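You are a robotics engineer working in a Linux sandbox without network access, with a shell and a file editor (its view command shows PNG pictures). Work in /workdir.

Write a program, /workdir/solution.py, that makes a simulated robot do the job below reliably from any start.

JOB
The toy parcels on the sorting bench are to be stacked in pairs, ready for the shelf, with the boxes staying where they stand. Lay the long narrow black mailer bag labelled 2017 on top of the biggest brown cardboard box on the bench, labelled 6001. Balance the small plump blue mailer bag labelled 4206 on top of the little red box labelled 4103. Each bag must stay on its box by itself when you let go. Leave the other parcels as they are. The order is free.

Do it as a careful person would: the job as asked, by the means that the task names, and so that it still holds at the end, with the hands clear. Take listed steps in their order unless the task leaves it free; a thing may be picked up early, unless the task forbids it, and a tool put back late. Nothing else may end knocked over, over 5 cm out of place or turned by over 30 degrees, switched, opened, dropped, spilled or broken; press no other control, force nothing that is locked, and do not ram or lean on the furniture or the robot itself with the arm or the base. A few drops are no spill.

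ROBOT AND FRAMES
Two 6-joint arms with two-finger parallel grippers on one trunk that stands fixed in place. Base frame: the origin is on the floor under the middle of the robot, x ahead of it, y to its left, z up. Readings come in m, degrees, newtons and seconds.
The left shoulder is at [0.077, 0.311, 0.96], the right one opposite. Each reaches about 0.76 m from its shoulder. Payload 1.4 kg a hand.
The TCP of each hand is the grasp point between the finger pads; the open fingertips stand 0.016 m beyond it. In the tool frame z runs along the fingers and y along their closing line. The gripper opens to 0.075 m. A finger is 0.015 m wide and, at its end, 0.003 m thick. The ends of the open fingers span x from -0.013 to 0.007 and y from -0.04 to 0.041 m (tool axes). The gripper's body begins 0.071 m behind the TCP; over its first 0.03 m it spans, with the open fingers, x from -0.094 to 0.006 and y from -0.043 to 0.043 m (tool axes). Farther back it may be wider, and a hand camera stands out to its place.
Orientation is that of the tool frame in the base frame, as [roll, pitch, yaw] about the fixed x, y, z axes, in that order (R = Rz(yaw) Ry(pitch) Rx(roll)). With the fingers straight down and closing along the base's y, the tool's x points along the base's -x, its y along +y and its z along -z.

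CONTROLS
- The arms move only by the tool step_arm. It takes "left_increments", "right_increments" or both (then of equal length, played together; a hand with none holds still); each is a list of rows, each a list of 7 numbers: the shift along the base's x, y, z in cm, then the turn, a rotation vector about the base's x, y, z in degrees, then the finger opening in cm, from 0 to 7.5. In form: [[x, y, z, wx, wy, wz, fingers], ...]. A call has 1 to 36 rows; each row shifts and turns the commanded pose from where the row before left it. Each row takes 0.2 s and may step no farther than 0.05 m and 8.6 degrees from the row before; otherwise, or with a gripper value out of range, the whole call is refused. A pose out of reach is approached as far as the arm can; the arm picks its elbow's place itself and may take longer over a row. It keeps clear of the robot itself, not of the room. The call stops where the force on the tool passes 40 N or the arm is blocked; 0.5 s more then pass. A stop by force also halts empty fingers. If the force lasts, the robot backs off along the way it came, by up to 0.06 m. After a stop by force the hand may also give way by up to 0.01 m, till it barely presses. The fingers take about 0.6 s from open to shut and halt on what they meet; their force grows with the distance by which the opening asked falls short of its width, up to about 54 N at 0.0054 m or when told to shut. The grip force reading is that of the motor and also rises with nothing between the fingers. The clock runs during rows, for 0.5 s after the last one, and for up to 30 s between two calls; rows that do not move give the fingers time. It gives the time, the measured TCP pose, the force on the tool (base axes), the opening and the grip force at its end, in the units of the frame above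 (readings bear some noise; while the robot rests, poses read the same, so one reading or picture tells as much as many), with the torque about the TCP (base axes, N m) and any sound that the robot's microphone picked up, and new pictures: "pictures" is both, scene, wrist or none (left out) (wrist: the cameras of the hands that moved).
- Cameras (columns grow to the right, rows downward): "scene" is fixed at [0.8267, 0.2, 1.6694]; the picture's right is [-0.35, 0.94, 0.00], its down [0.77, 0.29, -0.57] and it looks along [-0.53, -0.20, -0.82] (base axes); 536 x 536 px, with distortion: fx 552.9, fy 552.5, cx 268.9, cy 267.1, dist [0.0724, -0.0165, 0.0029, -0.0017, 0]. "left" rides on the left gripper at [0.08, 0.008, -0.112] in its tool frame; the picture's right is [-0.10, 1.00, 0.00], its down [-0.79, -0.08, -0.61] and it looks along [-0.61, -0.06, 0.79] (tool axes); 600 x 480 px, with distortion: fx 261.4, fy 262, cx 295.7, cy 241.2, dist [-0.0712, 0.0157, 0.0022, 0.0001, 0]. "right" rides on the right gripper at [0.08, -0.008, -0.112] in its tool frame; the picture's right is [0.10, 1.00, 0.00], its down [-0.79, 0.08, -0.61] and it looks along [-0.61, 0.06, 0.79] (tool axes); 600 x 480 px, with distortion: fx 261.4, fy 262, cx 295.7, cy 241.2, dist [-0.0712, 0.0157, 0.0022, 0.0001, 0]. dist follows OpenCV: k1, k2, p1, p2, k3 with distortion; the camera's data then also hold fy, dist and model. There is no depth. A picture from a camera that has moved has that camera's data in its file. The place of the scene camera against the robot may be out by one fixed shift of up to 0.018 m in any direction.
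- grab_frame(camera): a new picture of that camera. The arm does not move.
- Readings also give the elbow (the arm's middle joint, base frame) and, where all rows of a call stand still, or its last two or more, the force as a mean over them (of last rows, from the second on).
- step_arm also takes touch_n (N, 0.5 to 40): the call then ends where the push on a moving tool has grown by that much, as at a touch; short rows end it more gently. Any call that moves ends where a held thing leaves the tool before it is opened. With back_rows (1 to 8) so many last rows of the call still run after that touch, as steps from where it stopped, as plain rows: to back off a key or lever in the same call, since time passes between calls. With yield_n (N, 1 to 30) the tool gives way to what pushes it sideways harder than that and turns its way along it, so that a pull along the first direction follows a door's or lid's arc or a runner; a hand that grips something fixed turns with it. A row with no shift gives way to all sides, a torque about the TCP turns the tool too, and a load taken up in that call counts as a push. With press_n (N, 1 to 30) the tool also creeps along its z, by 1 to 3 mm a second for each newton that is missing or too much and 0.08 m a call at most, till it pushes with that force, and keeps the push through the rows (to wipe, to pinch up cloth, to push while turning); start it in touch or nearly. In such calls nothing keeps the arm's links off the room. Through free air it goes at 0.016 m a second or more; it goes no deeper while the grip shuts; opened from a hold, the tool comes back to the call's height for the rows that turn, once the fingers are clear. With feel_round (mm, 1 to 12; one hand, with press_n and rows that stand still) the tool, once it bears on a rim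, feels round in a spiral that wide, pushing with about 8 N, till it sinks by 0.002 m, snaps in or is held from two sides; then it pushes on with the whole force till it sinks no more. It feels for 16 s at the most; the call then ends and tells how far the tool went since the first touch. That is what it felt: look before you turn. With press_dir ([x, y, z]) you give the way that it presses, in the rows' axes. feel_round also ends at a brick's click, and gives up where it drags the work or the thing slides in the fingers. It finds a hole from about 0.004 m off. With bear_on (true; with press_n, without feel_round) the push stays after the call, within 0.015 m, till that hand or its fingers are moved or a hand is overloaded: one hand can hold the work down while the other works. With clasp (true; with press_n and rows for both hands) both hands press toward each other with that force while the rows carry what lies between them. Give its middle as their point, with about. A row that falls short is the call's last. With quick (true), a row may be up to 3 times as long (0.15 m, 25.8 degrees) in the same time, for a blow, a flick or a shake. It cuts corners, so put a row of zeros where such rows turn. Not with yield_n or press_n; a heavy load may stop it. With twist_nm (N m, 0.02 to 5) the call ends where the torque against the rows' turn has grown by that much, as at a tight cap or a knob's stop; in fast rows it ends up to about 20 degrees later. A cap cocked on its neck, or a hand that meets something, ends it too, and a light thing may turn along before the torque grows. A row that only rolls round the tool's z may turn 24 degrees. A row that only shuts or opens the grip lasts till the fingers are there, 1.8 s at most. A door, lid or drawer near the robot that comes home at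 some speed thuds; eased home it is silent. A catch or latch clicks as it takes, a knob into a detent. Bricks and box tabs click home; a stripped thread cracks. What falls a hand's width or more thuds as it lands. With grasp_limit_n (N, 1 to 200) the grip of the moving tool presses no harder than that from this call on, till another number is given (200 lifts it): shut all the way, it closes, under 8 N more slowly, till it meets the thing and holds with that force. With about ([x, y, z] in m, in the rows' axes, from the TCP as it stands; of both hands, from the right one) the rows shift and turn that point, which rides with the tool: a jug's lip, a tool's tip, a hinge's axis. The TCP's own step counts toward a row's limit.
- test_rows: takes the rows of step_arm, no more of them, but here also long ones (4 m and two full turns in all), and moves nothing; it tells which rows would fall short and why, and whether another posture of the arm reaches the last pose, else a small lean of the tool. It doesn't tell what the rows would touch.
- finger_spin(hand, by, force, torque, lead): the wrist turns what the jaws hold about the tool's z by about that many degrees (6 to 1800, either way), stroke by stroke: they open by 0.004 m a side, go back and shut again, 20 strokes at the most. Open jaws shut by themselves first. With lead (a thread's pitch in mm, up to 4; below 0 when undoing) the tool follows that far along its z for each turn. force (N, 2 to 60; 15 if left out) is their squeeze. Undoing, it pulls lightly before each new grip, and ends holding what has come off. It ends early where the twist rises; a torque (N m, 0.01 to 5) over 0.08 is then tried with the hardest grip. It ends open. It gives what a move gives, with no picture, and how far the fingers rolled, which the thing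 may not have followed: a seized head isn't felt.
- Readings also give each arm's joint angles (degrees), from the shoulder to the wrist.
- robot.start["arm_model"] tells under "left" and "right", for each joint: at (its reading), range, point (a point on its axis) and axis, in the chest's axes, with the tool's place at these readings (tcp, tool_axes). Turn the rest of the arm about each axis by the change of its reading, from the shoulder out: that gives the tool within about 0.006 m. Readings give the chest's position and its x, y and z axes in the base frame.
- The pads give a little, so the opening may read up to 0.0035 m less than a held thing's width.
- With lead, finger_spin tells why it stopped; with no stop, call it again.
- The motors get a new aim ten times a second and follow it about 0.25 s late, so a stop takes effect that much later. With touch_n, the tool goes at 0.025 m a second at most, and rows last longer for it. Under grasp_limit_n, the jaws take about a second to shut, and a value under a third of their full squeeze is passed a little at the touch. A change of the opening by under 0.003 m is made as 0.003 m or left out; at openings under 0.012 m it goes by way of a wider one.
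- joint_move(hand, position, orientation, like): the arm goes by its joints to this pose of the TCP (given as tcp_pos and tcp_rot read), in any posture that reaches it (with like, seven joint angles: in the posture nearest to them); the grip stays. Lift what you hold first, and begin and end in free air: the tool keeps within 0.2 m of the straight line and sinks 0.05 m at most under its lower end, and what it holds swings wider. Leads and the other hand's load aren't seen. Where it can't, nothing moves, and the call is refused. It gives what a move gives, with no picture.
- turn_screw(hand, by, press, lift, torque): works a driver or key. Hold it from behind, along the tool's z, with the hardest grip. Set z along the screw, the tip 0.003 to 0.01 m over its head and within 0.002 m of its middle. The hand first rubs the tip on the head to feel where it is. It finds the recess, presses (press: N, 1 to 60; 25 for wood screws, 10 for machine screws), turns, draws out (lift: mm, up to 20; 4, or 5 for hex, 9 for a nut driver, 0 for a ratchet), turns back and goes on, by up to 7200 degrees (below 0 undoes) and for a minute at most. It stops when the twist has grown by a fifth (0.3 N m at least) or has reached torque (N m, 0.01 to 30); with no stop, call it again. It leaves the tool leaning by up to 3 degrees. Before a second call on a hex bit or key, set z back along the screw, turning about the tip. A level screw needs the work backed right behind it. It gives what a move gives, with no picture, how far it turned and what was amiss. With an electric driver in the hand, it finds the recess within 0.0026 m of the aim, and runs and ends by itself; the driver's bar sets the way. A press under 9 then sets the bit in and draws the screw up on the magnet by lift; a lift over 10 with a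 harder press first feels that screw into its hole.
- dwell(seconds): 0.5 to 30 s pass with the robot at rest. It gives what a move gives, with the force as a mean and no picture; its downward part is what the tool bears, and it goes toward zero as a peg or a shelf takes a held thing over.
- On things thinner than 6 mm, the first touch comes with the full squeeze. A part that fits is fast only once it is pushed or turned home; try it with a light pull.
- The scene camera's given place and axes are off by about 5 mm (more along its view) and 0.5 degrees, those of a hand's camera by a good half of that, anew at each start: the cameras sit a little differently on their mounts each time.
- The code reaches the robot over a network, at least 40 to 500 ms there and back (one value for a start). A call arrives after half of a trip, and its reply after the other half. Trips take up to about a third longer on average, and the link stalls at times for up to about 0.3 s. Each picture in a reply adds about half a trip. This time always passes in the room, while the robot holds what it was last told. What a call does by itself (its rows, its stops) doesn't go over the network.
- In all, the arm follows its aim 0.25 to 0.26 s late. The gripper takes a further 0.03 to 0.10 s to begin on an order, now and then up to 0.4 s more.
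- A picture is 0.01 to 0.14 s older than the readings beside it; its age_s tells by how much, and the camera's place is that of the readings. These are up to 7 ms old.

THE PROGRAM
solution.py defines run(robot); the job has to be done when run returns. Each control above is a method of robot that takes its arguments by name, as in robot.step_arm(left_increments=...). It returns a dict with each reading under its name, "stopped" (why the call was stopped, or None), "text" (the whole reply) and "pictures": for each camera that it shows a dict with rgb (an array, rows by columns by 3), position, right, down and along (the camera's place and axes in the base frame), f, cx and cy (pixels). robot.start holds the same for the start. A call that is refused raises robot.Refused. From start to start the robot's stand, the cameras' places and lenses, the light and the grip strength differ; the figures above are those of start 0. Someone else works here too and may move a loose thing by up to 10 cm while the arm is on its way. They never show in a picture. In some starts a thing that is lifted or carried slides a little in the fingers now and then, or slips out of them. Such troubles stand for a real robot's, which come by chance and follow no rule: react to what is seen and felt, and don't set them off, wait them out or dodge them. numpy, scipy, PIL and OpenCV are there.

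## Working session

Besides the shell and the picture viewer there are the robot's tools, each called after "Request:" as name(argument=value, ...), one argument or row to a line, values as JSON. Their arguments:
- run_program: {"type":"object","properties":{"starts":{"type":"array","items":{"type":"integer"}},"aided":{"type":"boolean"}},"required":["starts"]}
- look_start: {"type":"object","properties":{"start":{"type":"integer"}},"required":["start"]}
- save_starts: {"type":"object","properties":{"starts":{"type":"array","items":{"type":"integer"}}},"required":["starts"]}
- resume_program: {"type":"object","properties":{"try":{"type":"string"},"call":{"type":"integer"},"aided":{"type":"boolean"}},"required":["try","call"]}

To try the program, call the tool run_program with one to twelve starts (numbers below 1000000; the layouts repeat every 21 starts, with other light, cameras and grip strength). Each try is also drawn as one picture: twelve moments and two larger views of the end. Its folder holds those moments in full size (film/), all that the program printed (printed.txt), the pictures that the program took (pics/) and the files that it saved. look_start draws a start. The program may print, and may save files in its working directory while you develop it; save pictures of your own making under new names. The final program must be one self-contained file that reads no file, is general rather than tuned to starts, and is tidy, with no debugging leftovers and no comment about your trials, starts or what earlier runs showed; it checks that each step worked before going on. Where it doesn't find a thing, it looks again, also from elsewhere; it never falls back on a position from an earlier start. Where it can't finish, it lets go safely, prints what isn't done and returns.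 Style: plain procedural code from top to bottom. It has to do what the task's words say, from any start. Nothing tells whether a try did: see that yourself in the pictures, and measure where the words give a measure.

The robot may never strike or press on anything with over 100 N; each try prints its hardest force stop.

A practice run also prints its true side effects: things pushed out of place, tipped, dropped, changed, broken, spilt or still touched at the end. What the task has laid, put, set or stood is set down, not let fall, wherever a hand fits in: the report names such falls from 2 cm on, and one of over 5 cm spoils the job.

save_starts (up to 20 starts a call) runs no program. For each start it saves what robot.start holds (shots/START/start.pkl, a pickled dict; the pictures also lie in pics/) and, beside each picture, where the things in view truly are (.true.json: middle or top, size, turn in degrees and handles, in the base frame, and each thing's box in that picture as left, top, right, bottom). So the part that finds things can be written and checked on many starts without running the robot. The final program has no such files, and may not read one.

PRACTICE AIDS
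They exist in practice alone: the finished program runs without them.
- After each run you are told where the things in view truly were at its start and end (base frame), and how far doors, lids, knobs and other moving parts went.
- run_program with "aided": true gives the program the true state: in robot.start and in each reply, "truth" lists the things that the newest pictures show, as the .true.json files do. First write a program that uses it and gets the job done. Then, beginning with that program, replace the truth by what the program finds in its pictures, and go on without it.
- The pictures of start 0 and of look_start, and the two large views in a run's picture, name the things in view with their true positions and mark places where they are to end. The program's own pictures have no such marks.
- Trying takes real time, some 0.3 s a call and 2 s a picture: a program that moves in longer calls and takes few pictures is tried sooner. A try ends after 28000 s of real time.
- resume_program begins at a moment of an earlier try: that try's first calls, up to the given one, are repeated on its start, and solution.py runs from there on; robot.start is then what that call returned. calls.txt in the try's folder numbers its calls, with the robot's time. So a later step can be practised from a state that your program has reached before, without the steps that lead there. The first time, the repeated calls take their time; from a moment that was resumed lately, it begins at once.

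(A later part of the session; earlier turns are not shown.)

Request:
run_program(
  starts=[0,1,2,3,5,6,7,8,9,11,13,16],
  aided=true,
)

```text
start 0: the program ran to its end; ended at 38 s after 21 calls; force stops 0; side effects: none; picture: runs/008_start0/film.png
truly, at the start (base frame, m): mailer bag middle [0.416, 0.276, 0.805], turned 0.0 degrees; parcel box middle [0.42, 0.08, 0.827], turned -90.0 degrees; mailer bag middle [0.41, -0.27, 0.821], turned -90.0 degrees; parcel box middle [0.4, -0.11, 0.801], turned -90.0 degrees
truly, at the end (base frame, m): mailer bag middle [0.418, 0.075, 0.891]; parcel box middle [0.42, 0.08, 0.827], turned -90.0 degrees; mailer bag middle [0.41, -0.27, 0.821], turned -90.0 degrees; parcel box middle [0.4, -0.11, 0.801], turned -90.0 degrees; mailer bag middle [0.661, 0.116, 0.809], turned -90.0 degrees; mailer bag middle [0.682, -0.089, 0.807], turned -90.0 degrees; parcel box middle [0.65, -0.425, 0.815], turned -84.0 degrees; mailer bag middle [0.665, 0.332, 0.801], turned -90.0 degrees
z0.785 g10 0: z=0.802 F=9.0 k2 o=0.0115 z=0.801 gf=7.7 [6,-3,-14] [7,-9,-17][-37,-57,29,4] [8,-9,-16] o=0.0021 gf=23.6 open [5,-9,-17][10,-6,-33][8,-6,-56] END [-2. -5.] 0.796

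start 1: the program ran to its end; ended at 36 s after 20 calls; force stops 0; side effects: none; picture: runs/008_start1/film.png
truly, at the start (base frame, m): mailer bag middle [0.516, 0.226, 0.805], turned 0.0 degrees; parcel box middle [0.52, 0.03, 0.827], turned -90.0 degrees; mailer bag middle [0.51, -0.32, 0.821], turned -90.0 degrees; parcel box middle [0.5, -0.16, 0.801], turned -90.0 degrees
truly, at the end (base frame, m): mailer bag middle [0.506, 0.058, 0.891]; parcel box middle [0.52, 0.03, 0.827], turned -90.0 degrees; mailer bag middle [0.51, -0.32, 0.821], turned -90.0 degrees; parcel box middle [0.5, -0.16, 0.801], turned -90.0 degrees; mailer bag middle [0.761, 0.066, 0.809], turned -90.0 degrees; mailer bag middle [0.782, -0.139, 0.807], turned -90.0 degrees; mailer bag middle [0.765, 0.282, 0.801], turned -90.0 degrees
z0.785 g10 0: z=0.806 F=9.9 k1 o=0.0122 z=0.806 gf=6.9 [4,-4,-18] [5,-2,-21][-21,-40,-9,-25] [8,1,-25] o=0.004 gf=8.3 open [4,3,-28][10,3,-21][9,9,-31] END [-14.  29.] 0.796

start 2: the program ran to its end; ended at 33 s after 20 calls; force stops 0; side effects: none; picture: runs/008_start2/film.png
truly, at the start (base frame, m): mailer bag middle [0.466, 0.226, 0.805], turned 0.0 degrees; parcel box middle [0.47, 0.03, 0.827], turned -90.0 degrees; mailer bag middle [0.46, -0.32, 0.821], turned -90.0 degrees; parcel box middle [0.45, -0.16, 0.801], turned -90.0 degrees
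truly, at the end (base frame, m): mailer bag middle [0.465, 0.03, 0.891]; parcel box middle [0.47, 0.03, 0.827], turned -90.0 degrees; mailer bag middle [0.46, -0.32, 0.821], turned -90.0 degrees; parcel box middle [0.45, -0.16, 0.801], turned -90.0 degrees; mailer bag middle [0.711, 0.066, 0.809], turned -90.0 degrees; mailer bag middle [0.732, -0.139, 0.807], turned -90.0 degrees; mailer bag middle [0.715, 0.282, 0.801], turned -90.0 degrees
z0.785 g10 0: z=0.802 F=9.8 k1 o=0.0161 z=0.799 gf=7.9 [6,-6,-16] [7,-7,-18][-29,-33,-18,-13] [7,-7,-18] o=0.0131 gf=7.8 open [4,1,-19][5,-1,-31][4,-2,-58] END [-5.  0.] 0.796

start 3: the program ran to its end; ended at 35 s after 21 calls; force stops 0; side effects: mailer was dropped, not set down; mailer bag was let fall 10 cm into its place; picture: runs/008_start3/film.png
truly, at the start (base frame, m): mailer bag middle [0.416, 0.276, 0.805], turned 0.0 degrees; parcel box middle [0.42, 0.08, 0.827], turned -90.0 degrees; mailer bag middle [0.41, -0.27, 0.821], turned -90.0 degrees; parcel box middle [0.4, -0.11, 0.801], turned -90.0 degrees; mailer bag middle [0.682, -0.089, 0.807], turned -90.0 degrees
truly, at the end (base frame, m): mailer bag middle [0.454, 0.282, 0.798]; parcel box middle [0.42, 0.08, 0.827], turned -90.0 degrees; mailer bag middle [0.41, -0.27, 0.821], turned -90.0 degrees; parcel box middle [0.4, -0.11, 0.801], turned -90.0 degrees; mailer bag middle [0.661, 0.116, 0.809], turned -90.0 degrees; mailer bag middle [0.682, -0.089, 0.807], turned -90.0 degrees; parcel box middle [0.65, -0.425, 0.815], turned -84.0 degrees
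z0.785 g16 0: z=0.795 F=7.5 k1 o=0.0091 z=0.792 gf=14.5 s [34,3,-152] [-411,-80,-945][] [-411,-80,-945] o=0.0 gf=17.2 open [-412,-80,-906][-411,-80,-924][-411,-80,-950] END [-420.  -80.] -0.095

start 5: the program ran to its end; ended at 34 s after 20 calls; force stops 0; side effects: none; picture: runs/008_start5/film.png
truly, at the start (base frame, m): mailer bag middle [0.466, 0.226, 0.805], turned 0.0 degrees; parcel box middle [0.47, 0.03, 0.827], turned -90.0 degrees; mailer bag middle [0.46, -0.32, 0.821], turned -90.0 degrees; parcel box middle [0.45, -0.16, 0.801], turned -90.0 degrees
truly, at the end (base frame, m): mailer bag middle [0.456, 0.026, 0.891]; parcel box middle [0.47, 0.03, 0.827], turned -90.0 degrees; mailer bag middle [0.46, -0.32, 0.821], turned -90.0 degrees; parcel box middle [0.45, -0.16, 0.801], turned -90.0 degrees; mailer bag middle [0.711, 0.066, 0.809], turned -90.0 degrees; mailer bag middle [0.732, -0.139, 0.807], turned -90.0 degrees; mailer bag middle [0.715, 0.282, 0.801], turned -90.0 degrees
z0.785 g16 0: z=0.800 F=8.3 k1 o=0.0073 z=0.806 gf=22.3 [-8,-5,-15] [-5,-2,-16][27,4,-51,-66] [-2,-2,-19] o=0.0065 gf=16.9 open [-8,-3,-22][-6,-6,-38][-7,-5,-66] END [-14.  -4.] 0.796

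start 6: the program ran to its end; ended at 40 s after 19 calls; force stops 0; side effects: none; picture: runs/008_start6/film.png
truly, at the start (base frame, m): mailer bag middle [0.416, 0.276, 0.805], turned 0.0 degrees; parcel box middle [0.42, 0.08, 0.827], turned -90.0 degrees; mailer bag middle [0.41, -0.27, 0.821], turned -90.0 degrees; parcel box middle [0.4, -0.11, 0.801], turned -90.0 degrees
truly, at the end (base frame, m): mailer bag middle [0.389, 0.386, 0.796]; parcel box middle [0.42, 0.08, 0.827], turned -90.0 degrees; mailer bag middle [0.41, -0.27, 0.821], turned -90.0 degrees; parcel box middle [0.4, -0.11, 0.801], turned -90.0 degrees; mailer bag middle [0.661, 0.116, 0.809], turned -90.0 degrees; mailer bag middle [0.682, -0.089, 0.807], turned -90.0 degrees; mailer bag middle [0.665, 0.332, 0.801], turned -90.0 degrees; parcel box middle [0.65, -0.425, 0.815], turned -84.0 degrees
z0.785 g1.3 0: z=0.804 F=9.0 o=0.0129 z=0.805 gf=0.7 [-19,19,-152] [-410,-81,-946][] [-410,-81,-946] o=0.0129 gf=0.1 open [-412,-80,-907][-410,-81,-924][-411,-81,-949] END [-420.  -80.] -0.095

start 7: the program ran to its end; ended at 35 s after 20 calls; force stops 0; side effects: none; picture: runs/008_start7/film.png
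truly, at the start (base frame, m): mailer bag middle [0.516, 0.226, 0.805], turned 0.0 degrees; parcel box middle [0.52, 0.03, 0.827], turned -90.0 degrees; mailer bag middle [0.51, -0.32, 0.821], turned -90.0 degrees; parcel box middle [0.5, -0.16, 0.801], turned -90.0 degrees
truly, at the end (base frame, m): mailer bag middle [0.514, 0.035, 0.891]; parcel box middle [0.52, 0.03, 0.827], turned -90.0 degrees; mailer bag middle [0.51, -0.32, 0.821], turned -90.0 degrees; parcel box middle [0.5, -0.16, 0.801], turned -90.0 degrees; mailer bag middle [0.761, 0.066, 0.809], turned -90.0 degrees; mailer bag middle [0.782, -0.139, 0.807], turned -90.0 degrees; mailer bag middle [0.765, 0.282, 0.801], turned -90.0 degrees
z0.785 g16 0: z=0.806 F=9.5 k1 o=0.0106 z=0.805 gf=14.3 [3,-3,-15] [2,-3,-17][-15,-1,-49,-32] [2,-5,-16] o=0.008 gf=17.8 open [3,6,-17][2,4,-33][2,4,-69] END [-6.  5.] 0.796

start 8: the program ran to its end; ended at 31 s after 19 calls; force stops 0; side effects: none; picture: runs/008_start8/film.png
truly, at the start (base frame, m): mailer bag middle [0.466, 0.226, 0.805], turned 0.0 degrees; parcel box middle [0.47, 0.03, 0.827], turned -90.0 degrees; mailer bag middle [0.46, -0.32, 0.821], turned -90.0 degrees; parcel box middle [0.45, -0.16, 0.801], turned -90.0 degrees
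truly, at the end (base frame, m): mailer bag middle [0.459, 0.039, 0.892]; parcel box middle [0.47, 0.03, 0.827], turned -90.0 degrees; mailer bag middle [0.46, -0.32, 0.821], turned -90.0 degrees; parcel box middle [0.45, -0.16, 0.801], turned -90.0 degrees; mailer bag middle [0.711, 0.066, 0.809], turned -90.0 degrees; mailer bag middle [0.732, -0.139, 0.807], turned -90.0 degrees; mailer bag middle [0.715, 0.282, 0.801], turned -90.0 degrees
z0.785 g1.3 0: z=0.805 F=10.1 o=0.013 z=0.809 gf=6.7 [-7,3,-23] [-5,5,-24][-24,-38,-18,-25] [-5,5,-24] o=0.0124 gf=2.7 open [-4,13,-16][-3,10,-38][-2,9,-66] END [-11.   9.] 0.797

start 9: the program ran to its end; ended at 54 s after 27 calls; force stops 0; side effects: none; picture: runs/008_start9/film.png
truly, at the start (base frame, m): mailer bag middle [0.416, 0.276, 0.805], turned 0.0 degrees; parcel box middle [0.42, 0.08, 0.827], turned -90.0 degrees; mailer bag middle [0.41, -0.27, 0.821], turned -90.0 degrees; parcel box middle [0.4, -0.11, 0.801], turned -90.0 degrees
truly, at the end (base frame, m): mailer bag middle [0.42, 0.087, 0.891]; parcel box middle [0.42, 0.08, 0.827], turned -90.0 degrees; mailer bag middle [0.41, -0.27, 0.821], turned -90.0 degrees; parcel box middle [0.4, -0.11, 0.801], turned -90.0 degrees; mailer bag middle [0.661, 0.116, 0.809], turned -90.0 degrees; mailer bag middle [0.682, -0.089, 0.807], turned -90.0 degrees; mailer bag middle [0.665, 0.332, 0.801], turned -90.0 degrees; parcel box middle [0.65, -0.425, 0.815], turned -84.0 degrees
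z0.785 g12 1: z=0.800 F=10.5 z=0.798 F=8.1 k3 o=0.0067 z=0.802 gf=17.2 [10,-5,-13] [10,-7,-14][-16,-35,3,-15] [11,-4,-19] o=0.005 gf=9.1 open [9,7,-18][11,7,-32][10,8,-58] END [0. 7.] 0.796

start 11: the program ran to its end; ended at 53 s after 25 calls; force stops 0; side effects: none; picture: runs/008_start11/film.png
truly, at the start (base frame, m): mailer bag middle [0.466, 0.226, 0.805], turned 0.0 degrees; parcel box middle [0.47, 0.03, 0.827], turned -90.0 degrees; mailer bag middle [0.46, -0.32, 0.821], turned -90.0 degrees; parcel box middle [0.45, -0.16, 0.801], turned -90.0 degrees
truly, at the end (base frame, m): mailer bag middle [0.457, 0.021, 0.891]; parcel box middle [0.47, 0.03, 0.827], turned -90.0 degrees; mailer bag middle [0.46, -0.32, 0.821], turned -90.0 degrees; parcel box middle [0.45, -0.16, 0.801], turned -90.0 degrees; mailer bag middle [0.711, 0.066, 0.809], turned -90.0 degrees; mailer bag middle [0.732, -0.139, 0.807], turned -90.0 degrees; mailer bag middle [0.715, 0.282, 0.801], turned -90.0 degrees
z0.785 g12 1: z=0.799 F=7.4 z=0.796 F=4.6 k1 o=0.0144 z=0.796 gf=7.4 [-1,-4,-1] [-2,-7,-4][18,1,-18,-38] [-1,-6,-4] o=0.0144 gf=8.4 open [-7,-7,-16][-4,-10,-32][-5,-10,-57] END [-13.  -9.] 0.796

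start 13: the program ran to its end; ended at 39 s after 21 calls; force stops 0; side effects: mailer bag was let fall 5 cm into its place; picture: runs/008_start13/film.png
truly, at the start (base frame, m): mailer bag middle [0.466, 0.226, 0.805], turned 0.0 degrees; parcel box middle [0.47, 0.03, 0.827], turned -90.0 degrees; mailer bag middle [0.46, -0.32, 0.821], turned -90.0 degrees; parcel box middle [0.45, -0.16, 0.801], turned -90.0 degrees
truly, at the end (base frame, m): mailer bag middle [0.47, 0.091, 0.889]; parcel box middle [0.47, 0.03, 0.827], turned -90.0 degrees; mailer bag middle [0.46, -0.32, 0.821], turned -90.0 degrees; parcel box middle [0.45, -0.16, 0.801], turned -90.0 degrees; mailer bag middle [0.711, 0.066, 0.809], turned -90.0 degrees; mailer bag middle [0.732, -0.139, 0.807], turned -90.0 degrees; mailer bag middle [0.715, 0.282, 0.801], turned -90.0 degrees
z0.785 g16 0: z=0.802 F=10.2 k2 o=0.0107 z=0.801 gf=15.6 [6,-3,-13] [6,-2,-11][-25,10,-41,-18] [8,-2,-12] o=0.0105 gf=15.6 open [4,6,-10][3,8,-10][2,13,-13] END [ 0. 61.] 0.794

start 16: the program ran to its end; ended at 39 s after 25 calls; force stops 0; side effects: none; picture: runs/008_start16/film.png
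truly, at the start (base frame, m): mailer bag middle [0.466, 0.226, 0.805], turned 0.0 degrees; parcel box middle [0.47, 0.03, 0.827], turned -90.0 degrees; mailer bag middle [0.46, -0.32, 0.821], turned -90.0 degrees; parcel box middle [0.45, -0.16, 0.801], turned -90.0 degrees
truly, at the end (base frame, m): mailer bag middle [0.451, 0.037, 0.891]; parcel box middle [0.47, 0.03, 0.827], turned -90.0 degrees; mailer bag middle [0.46, -0.32, 0.821], turned -90.0 degrees; parcel box middle [0.45, -0.16, 0.801], turned -90.0 degrees; mailer bag middle [0.711, 0.066, 0.809], turned -90.0 degrees; mailer bag middle [0.732, -0.139, 0.807], turned -90.0 degrees; mailer bag middle [0.715, 0.282, 0.801], turned -90.0 degrees
z0.785 g12 1: z=0.803 F=10.3 z=0.804 F=6.7 k1 o=0.0131 z=0.810 gf=9.9 [-15,9,-38] [-12,13,-38][-61,-53,-16,0] [-15,12,-39] o=0.0014 gf=26.2 open [-13,5,-21][-11,6,-43][-12,7,-69] END [-19.   7.] 0.796
```

```bash
cd /workdir; ls; ls dev runs; cat dev/motion.py; cat dev/log.py
```

```text
dev
pics
runs
shots
solution.py
start0
dev:
e1.py
e2.py
e3.py
e4.py
e5.py
e6.py
e7.py
kin.py
lib0.py
log.py
mont.py
motion.py
reach.py

runs:
002_start0
003_start0
004_start2
005_start0
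005_start1
005_start10
005_start14
005_start3
005_start5
006_start1
006_start2
006_start3
006_start4
006_start6
006_start8
007_start0
007_start1
007_start11
007_start13
007_start16
007_start2
007_start3
007_start5
007_start6
007_start7
007_start8
007_start9
008_start0
008_start1
008_start11
008_start13
008_start16
008_start2
008_start3
008_start5
008_start6
008_start7
008_start8
008_start9
import itertools

import cv2
import numpy as np
from scipy.optimize import least_squares
from scipy.spatial.transform import Rotation

UP = np.array([0.0, 0.0, 1.0])
HANDS = ("left", "right")
OPEN = 7.5
SIZE = {"blue": (.12, .085, .081), "black": (.235, .11, .05), "red": (.09, .08, .042), "brown": (.18, .149, .095)}
GRASP_Z = {"blue": .034, "black": .012}
GRIP = {"blue": 2.5, "black": 0.0}


def turn(vector):
    return cv2.Rodrigues(np.asarray(vector, float))[0]


def turn_of(matrix):
    return Rotation.from_matrix(matrix).as_rotvec()


def tool_pose(reading, hand):
    return (np.array(reading[hand + "_tcp_pos"], float),
            Rotation.from_euler("xyz", reading[hand + "_tcp_rot"], degrees=True).as_matrix())


def arm_chain(state, hand, angles):
    model = state["arms"][hand]
    rot, shift = np.array(state["reading"]["chest axes"], float).T, np.array(state["reading"]["chest position"], float)
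    points, axes = [], []
    for at, point, axis, angle in zip(model["at"], model["point"], model["axis"], angles):
        points.append(rot @ point + shift)
        axes.append(rot @ axis)
        step = turn(np.multiply(axis, np.radians(angle - at)))
        shift = shift + rot @ (point - step @ point)
        rot = rot @ step
    return np.array(points), np.array(axes), rot @ model["tcp"] + shift, rot @ np.array(model["tool_axes"]).T


def reachable(state, hand, pos, rot, margin=4.0):
    model = state["arms"][hand]
    low, high = np.array(model["range"], float).T
    room = np.minimum(margin, (high - low) / 2)
    angles = np.array(model["at"], float)
    for _ in range(25):
        points, axes, tcp, axes_tool = arm_chain(state, hand, angles)
        error = np.r_[pos - tcp, .2 * turn_of(rot @ axes_tool.T)]
        if np.linalg.norm(error) < 1e-3:
            return bool(np.all(angles >= low + room - 1e-6) and np.all(angles <= high - room + 1e-6))
        jacobian = np.c_[np.cross(axes, tcp - points), .2 * axes].T
        step = np.degrees(jacobian.T @ np.linalg.solve(jacobian @ jacobian.T + 1e-4 * np.eye(6), error))
        angles += step * min(1, 30 / np.abs(step).max())
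    return False


def move(robot, state, hand, pos=None, rot=None, grip=None, pace=.03, wait=0, **options):
    from_pos, from_rot = state["aim"][hand]
    pos = from_pos if pos is None else np.array(pos, float)
    rot = from_rot if rot is None else rot
    if grip is not None:
        state["grip"][hand] = grip
    shift, swing = (pos - from_pos) * 100, np.degrees(turn_of(rot @ from_rot.T))
    count = int(np.clip(np.ceil(max(np.linalg.norm(shift) / (100 * pace), np.linalg.norm(swing) / 7)), 1, 36 - wait))
    rows = [[*(shift / count).tolist(), *(swing / count).tolist(), state["grip"][hand]]] * count
    rows += [[0, 0, 0, 0, 0, 0, state["grip"][hand]]] * wait
    reading = state["reading"] = robot.step_arm(**{hand + "_increments": rows}, **options)
    cut_short = bool(reading["stopped"]) or "out of reach" in reading["text"]
    state["aim"][hand] = tool_pose(reading, hand) if cut_short else (pos, rot)
    LOG(state, hand, pos, rot)
    return not cut_short


def glide(robot, state, hand, pos, **options):
    """Move on so that the measured, not the commanded, TCP arrives at pos."""
    lag = state["aim"][hand][0] - tool_pose(state["reading"], hand)[0]
    return move(robot, state, hand, pos + np.clip(lag, -.015, .015), **options)


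def hand_rot(heading, lean, side):
    ahead = np.array([np.cos(heading), np.sin(heading), 0])
    left = np.cross(UP, ahead)
    return turn(ahead * np.radians(side)) @ turn(-left * np.radians(lean)) @ np.c_[-ahead, left, -UP]

import pickle
REC=[]
def LOG(state,hand,pos,rot):
    r=state['reading']; p,R=tool_pose(r,hand)
    np.set_printoptions(precision=3,suppress=True,linewidth=200)
    note=[l[:150] for l in r['text'].split('\n') if 'out of reach' in l or 'sound' in l or 'heard' in l]
    NOTE(f"  {hand[0]} t={r['clock']} p={p} e={np.round((p-pos)*1000)} Fz={r[hand+'_wrist_force'][2]} o={r[hand+'_opening']} gf={r[hand+'_finger_force']} {(r['stopped'] or '')[:70]} {note or ''}")
    if r.get('pictures'):
        REC.append({k:v for k,v in r.items() if k!='text'}|{'hand':hand})
def DUMP():
    pickle.dump(REC,open('rec.pkl','wb'))

def NOTE(*a):
    print(*a,file=open('log.txt','a'))
IDS={553.1: 0, 709.87: 1, 549.359: 2, 708.461: 3, 695.957: 4, 594.622: 5, 504.21: 6, 585.166: 7, 693.608: 8, 561.513: 9, 671.144: 10, 581.325: 11, 658.544: 12, 592.275: 13, 553.565: 14, 653.731: 15, 709.705: 16, 708.448: 17, 614.174: 18, 574.364: 19}
def START(robot):
    c=robot.start['pictures']['scene']; return IDS.get(round(float(c['f']+c['position'][1]),3))
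```

```bash
cd /workdir; cat dev/e4.py; echo ------; cat dev/e7.py; cat dev/mont.py
```

```text
def upd(state):
    for t in state['reading'].get('truth') or []:
        c=np.array(t['centre'])
        for n,p in state['things'].items():
            isbag=n in GRIP
            if (t['name']=='mailer bag')==isbag and np.linalg.norm(c[:2]-p[:2])<(.125 if n!='brown' else .1) and (isbag or abs(t['size'][2]-SIZE[n][2])<.003):
                if isbag and 'size' in t and abs(t['size'][2]-SIZE[n][2])>.001: continue
                if np.linalg.norm(c[:2]-p[:2])>.01: print('   moved',n,p[:2],c)
                p[:2]=c[:2]
                if 'corners' in t:
                    k=np.array(t['corners'])[:,:2]; e=[k[1]-k[0]+k[2]-k[3],k[2]-k[1]+k[3]-k[0]]; e=max(e,key=np.linalg.norm); p[3]=np.arctan2(e[1],e[0])
def plan(state,hand,bag,box):
    b,x=state['things'][bag],state['things'][box]
    opts=[]
    for flip,lean,side,q in itertools.product((0,np.pi),(0,10,15,20,25,30),(0,-5,5,-10,10,-15,15,-20,20),range(0,4,1 if bag=='blue' else 2)):
        h0=b[3]+flip; h1=x[3]+q*np.pi/2
        d=abs((h1-h0+np.pi)%(2*np.pi)-np.pi)
        if d>1.7: continue
        opts.append((lean+2*abs(side)+np.degrees(d)/3+(8 if np.sin(h0)*(1 if hand=='left' else -1)>.5 else 0),h0,h1,lean,side))
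    for c,h0,h1,lean,side in sorted(opts):
        R0,R1=hand_rot(h0,lean,side),hand_rot(h1,lean,side)
        g=b[:3]+UP*GRASP_Z[bag]; top=SIZE[box][2]+.045
        if all(reachable(state,hand,p,R) for p,R in ((np.r_[x[:2],g[2]+top],R1),(g+UP*top,R0),(g,R0))):
            print('plan',np.degrees([h0,h1]).round(),lean,side)
            return R0,R1
def run(robot):
    S=robot.start
    state={'reading':S,'arms':S['arm_model'],'aim':{h:tool_pose(S,h) for h in HANDS},'grip':{h:OPEN for h in HANDS}}
    T=S['truth']
    state['things']={n:np.array([*t['centre'][:2],.78,y]) for n,t,y in zip(('black','brown','blue','red'),T,(0,0,np.pi/2,0))}
    D=hand_rot(0,0,0)
    park={'left':[.26,.44,1.01],'right':[.26,-.36,1.01]}
    move(robot,state,'left',park['left'],D)
    for hand,bag,box in (('right','blue','red'),('left','black','brown')):
        b,x=state['things'][bag],state['things'][box]
        for back,fwd in ((.14,.02),(.085,0),(.085,0)):
            R0,R1=plan(state,hand,bag,box)
            g=b[:3]+UP*GRASP_Z[bag]
            ahead=np.cross(R0[:,1],UP)
            move(robot,state,hand,g-back*R0[:,2]-fwd*ahead,R0,pictures='both')
            old=b.copy(); upd(state)
            if fwd==0 and np.linalg.norm(old[:2]-b[:2])<.01: break
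        g=b[:3]+UP*GRASP_Z[bag]
        glide(robot,state,hand,g-.055*R0[:,2],pace=.015)
        glide(robot,state,hand,g,pace=.012,wait=1,pictures='both'); upd(state)
        zg=tool_pose(state['reading'],hand)[0][2]
        move(robot,state,hand,grip=GRIP[bag],wait=3)
        if state['reading']['stopped']: move(robot,state,hand,wait=3)
        p=tool_pose(state['reading'],hand)[0]
        move(robot,state,hand,p+UP*.04,pace=.01)
        up=p+UP*(SIZE[box][2]+.035)
        glide(robot,state,hand,up,pace=.02,pictures='both'); upd(state)
        tgt=np.r_[x[:2],up[2]]
        move(robot,state,hand,(up+tgt)/2,R1,pace=.02,pictures='both'); b[:2]=((up+tgt)/2)[:2]; upd(state)
        tgt=np.r_[x[:2],up[2]]
        move(robot,state,hand,tgt,R1,pace=.02,pictures='both'); b[:2]=tgt[:2]; upd(state)
        tgt=np.r_[x[:2],p[2]+SIZE[box][2]]
        move(robot,state,hand,tgt+UP*.012,pace=.01)
        glide(robot,state,hand,tgt,pace=.006)
        move(robot,state,hand,grip=(GRIP[bag]+OPEN)/2,wait=1)
        move(robot,state,hand,grip=OPEN,wait=2,pictures='both')
        move(robot,state,hand,tgt-.07*R1[:,2],pace=.012)
        ahead=np.cross(R1[:,1],UP)
        move(robot,state,hand,tgt-.13*R1[:,2]-.02*ahead,pictures='both')
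        print([t for t in state['reading']['truth'] if 'corners' in t and np.linalg.norm(np.array(t['centre'][:2])-x[:2])<.1],x)
        move(robot,state,hand,park[hand],D,pictures='both')
    DUMP()
------
def bagat(state,p):
    T=[t for t in state['reading']['truth'] if t['name']=='mailer bag' and np.linalg.norm(np.array(t['centre'][:2])-p[:2])<.125]
    return min(T,key=lambda t:np.linalg.norm(np.array(t['centre'][:2])-p[:2])) if T else {'centre':[0,0,0]}
def rel(state,hand,full=False):
    p=tool_pose(state['reading'],hand)[0]; t=bagat(state,p)
    k=sorted(t.get('corners',[]))
    return (f"{np.round((np.array(t['centre'])-p)*1000).astype(int).tolist()}"+(f"{[round((c[2]-p[2])*1000) for c in k]}" if full else '')).replace(' ','')
def run(robot):
    S=robot.start; sid=START(robot)
    state={'reading':S,'arms':S['arm_model'],'aim':{h:tool_pose(S,h) for h in HANDS},'grip':{h:OPEN for h in HANDS}}
    c=np.array(S['truth'][0]['centre']); box=np.array(S['truth'][1]['centre']); hand='left'; yaw=0
    move(robot,state,'right',[.26,-.36,1.01])
    z,g,twice=VAR(sid); lean=25
    for dest,z0,z1 in ((box[:2],0,.095),(c[:2].copy(),.095,0))[:NT]:
        for i in range(2):
            R=hand_rot(yaw,lean,0); G=np.r_[c[:2],.80+z0]
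            move(robot,state,hand,G+(-.11*R[:,2],.05*UP)[i],R,pictures='wrist')
            t=bagat(state,c); c=np.array(t['centre'])
            if 'corners' in t:
                k=np.array(sorted(t['corners'])); e=k[2]+k[3]-k[0]-k[1]; yaw=np.arctan2(e[1],e[0])
        G=np.r_[c[:2],z+z0]-[.008,0,0]
        glide(robot,state,hand,np.r_[G[:2],.835+z0],pace=.015)
        glide(robot,state,hand,G,pace=.012,wait=1)
        r=state['reading']; out=f"z{z} g{g} {twice}: z={r['left_tcp_pos'][2]-z0:.3f} F={r['left_wrist_force'][2]}"
        if twice:
            move(robot,state,hand,grip=2.,wait=3)
            move(robot,state,hand,G+UP*.035,grip=4.,wait=1)
            move(robot,state,hand,G+UP*.055,grip=OPEN,wait=1,pictures='wrist'); c=np.array(bagat(state,c)['centre'])
            G=np.r_[c[:2],z+z0]-[.008,0,0]
            glide(robot,state,hand,np.r_[G[:2],.835+z0],pace=.015)
            glide(robot,state,hand,G,pace=.012,wait=1,pictures='wrist')
            r=state['reading']; out+=f" z={r['left_tcp_pos'][2]-z0:.3f} F={r['left_wrist_force'][2]}"
        for gg in (5,3,1.6):
            move(robot,state,hand,grip=gg)
        if g>3:
            last=1
            for k in range(6):
                move(robot,state,hand,grip=0,wait=2,grasp_limit_n=g)
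                o=state['reading']['left_opening']
                if abs(o-last)<.001: break
                last=o
            out+=f' k{k}'
        else: move(robot,state,hand,grip=g,wait=2)
        out+=f" o={state['reading']['left_opening']}"
        p=tool_pose(state['reading'],hand)[0]; r=state['reading']
        out+=f" z={p[2]-z0:.3f} gf={r['left_finger_force']}"
        for q,pace,pic in ((p+UP*.04,.01,0),(np.r_[p[:2],.955],.02,1),(np.r_[dest-[.008,0],.945],.015,1)):
            for k in range(3):
                if move(robot,state,hand,q,R,pace=pace,pictures='wrist' if pic else 'none'): break
                out+=' s'
            if pic: out+=' '+rel(state,hand,q[2]<.95)
        move(robot,state,hand,wait=15,pictures='wrist'); out+=' '+rel(state,hand)
        out+=f" o={state['reading']['left_opening']} gf={state['reading']['left_finger_force']}"
        q=np.r_[dest-[.008,0],.812+z1]
        move(robot,state,hand,q+UP*.01,pace=.015); glide(robot,state,hand,q,pace=.01)
        g=2.; move(robot,state,hand,grip=g+1.5,wait=1,pictures='wrist',grasp_limit_n=200); out+=' open '+rel(state,hand)
        move(robot,state,hand,q+UP*.025,grip=g+2,pace=.006,pictures='wrist'); out+=rel(state,hand)
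        move(robot,state,hand,q+UP*.05,grip=g+3,pace=.01,pictures='wrist'); out+=rel(state,hand)
        move(robot,state,hand,q+UP*.05-.06*R[:,2],grip=OPEN,pace=.02,pictures='wrist')
        t=bagat(state,dest); c=np.array(t['centre']); out+=f" END {np.round((c[:2]-dest)*1000)} {c[2]-z1:.3f}"
        print(out)
NT=1
def VAR(sid): return {0:(.785,10,0),1:(.785,10,0),2:(.785,10,0),3:(.785,16,0),5:(.785,16,0),7:(.785,16,0),13:(.785,16,0),6:(.785,1.3,0),8:(.785,1.3,0),9:(.785,12,1),11:(.785,12,1),16:(.785,12,1)}[sid]
import sys,cv2,numpy as np,glob
run=sorted(glob.glob(f'/workdir/runs/{sys.argv[1]}*'),key=len)[0]; cols=int(sys.argv[2]); sc=float(sys.argv[3]); names=sys.argv[4:]
ims=[]
for a in names:
    im=cv2.imread(f'{run}/pics/{a}.png' if '/' not in a else f'{run}/{a}.png')
    if 'left' in a or 'right' in a: im=im[::-1,::-1]
    im=(255*(im/255.)**0.75).astype(np.uint8)
    im=cv2.resize(im,(int(600*sc),int(480*sc)) if ('left' in a or 'right' in a) else (int(480*sc),int(480*sc)),interpolation=cv2.INTER_AREA)
    t=np.zeros((int(480*sc),int(600*sc),3),np.uint8); t[:,:im.shape[1]]=im
    cv2.putText(t,a,(4,14),0,.5,(0,255,255),1); ims.append(t)
while len(ims)%cols: ims.append(ims[0]*0)
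cv2.imwrite('/workdir/pics/a.png',np.vstack([np.hstack(ims[i:i+cols]) for i in range(0,len(ims),cols)]))
```

View /workdir/start0/pics/000_scene.png

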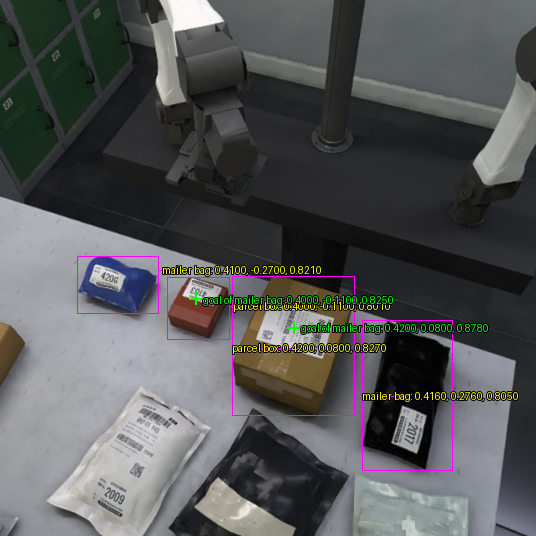

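```bash
cd /workdir; cat > dev/scenes.py <<'E'
import cv2,numpy as np,pickle,sys
ids=[int(a) for a in sys.argv[1:]]
ims=[]
for s in ids:
    S=pickle.load(open(f'/workdir/shots/{s}/start.pkl','rb'))
    im=S['pictures']['scene']['rgb'][:,:,::-1].copy()
    print(s,im.shape,np.round(S['pictures']['scene']['position'],2))
    im=cv2.resize(im,(480,480),interpolation=cv2.INTER_AREA)
    cv2.putText(im,str(s),(4,20),0,.7,(0,255,255),2); ims.append(im)
while len(ims)%4: ims.append(ims[0]*0)
cv2.imwrite('/workdir/pics/a.png',np.vstack([np.hstack(ims[i:i+4]) for i in range(0,len(ims),4)]))
E
python3 dev/scenes.py 0 1 2 3 4 5 6 7 8 9 10 11; cat shots/0/pics/000_scene.true.json | head -c 3000; ls runs/005_start0 runs/005_start0/pics
```

```text
0 (536, 536, 3) [0.83 0.2  1.67]
1 (536, 536, 3) [0.54 0.77 1.94]
2 (536, 536, 3) [0.9  0.06 1.68]
3 (536, 536, 3) [ 0.58 -0.64  1.93]
4 (536, 536, 3) [0.48 0.76 1.46]
5 (536, 536, 3) [ 0.96 -0.48  1.4 ]
6 (536, 536, 3) [0.89 0.11 1.55]
7 (536, 536, 3) [ 0.96 -0.43  1.5 ]
8 (536, 536, 3) [0.66 0.61 1.56]
9 (536, 536, 3) [0.4  0.61 1.48]
10 (536, 536, 3) [0.09 0.44 1.66]
11 (536, 536, 3) [ 0.83 -0.48  1.53]
{"time_s": 0.0, "things": [{"name": "mailer bag", "centre": [0.416, 0.276, 0.805], "size": [0.235, 0.117, 0.05], "yaw": 0.0, "tilt": 0, "foot_top_z": [0.78, 0.83], "box": [362, 320, 452, 470]}, {"name": "parcel box", "centre": [0.42, 0.08, 0.827], "size": [0.149, 0.18, 0.095], "yaw": -90.0, "tilt": 0, "foot_top_z": [0.78, 0.875], "box": [232, 276, 354, 415]}, {"name": "mailer bag", "centre": [0.41, -0.27, 0.821], "size": [0.12, 0.085, 0.081], "yaw": -90.0, "tilt": 0, "foot_top_z": [0.78, 0.861], "box": [77, 256, 158, 313]}, {"name": "parcel box", "centre": [0.4, -0.11, 0.801], "size": [0.08, 0.09, 0.042], "yaw": -90.0, "tilt": 0, "foot_top_z":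 [0.78, 0.822], "box": [167, 277, 229, 339]}]}runs/005_start0:
calls.txt
film
film.png
pics
printed.txt
rec.pkl
solution.py

runs/005_start0/pics:
000_left.json
000_left.png
000_right.json
000_right.png
000_scene.json
000_scene.png
002_right.json
002_right.png
002_scene.json
002_scene.png
003_right.json
003_right.png
003_scene.json
003_scene.png
005_right.json
005_right.png
005_scene.json
005_scene.png
009_right.json
009_right.png
009_scene.json
009_scene.png
010_right.json
010_right.png
010_scene.json
010_scene.png
011_right.json
011_right.png
011_scene.json
011_scene.png
015_right.json
015_right.png
015_scene.json
015_scene.png
017_right.json
017_right.png
017_scene.json
017_scene.png
018_right.json
018_right.png
018_scene.json
018_scene.png
019_left.json
019_left.png
019_scene.json
019_scene.png
020_left.json
020_left.png
020_scene.json
020_scene.png
022_left.json
022_left.png
022_scene.json
022_scene.png
026_left.json
026_left.png
026_scene.json
026_scene.png
027_left.json
027_left.png
027_scene.json
027_scene.png
028_left.json
028_left.png
028_scene.json
028_scene.png
032_left.json
032_left.png
032_scene.json
032_scene.png
034_left.json
034_left.png
034_scene.json
034_scene.png
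035_left.json
035_left.png
035_scene.json
035_scene.png
```

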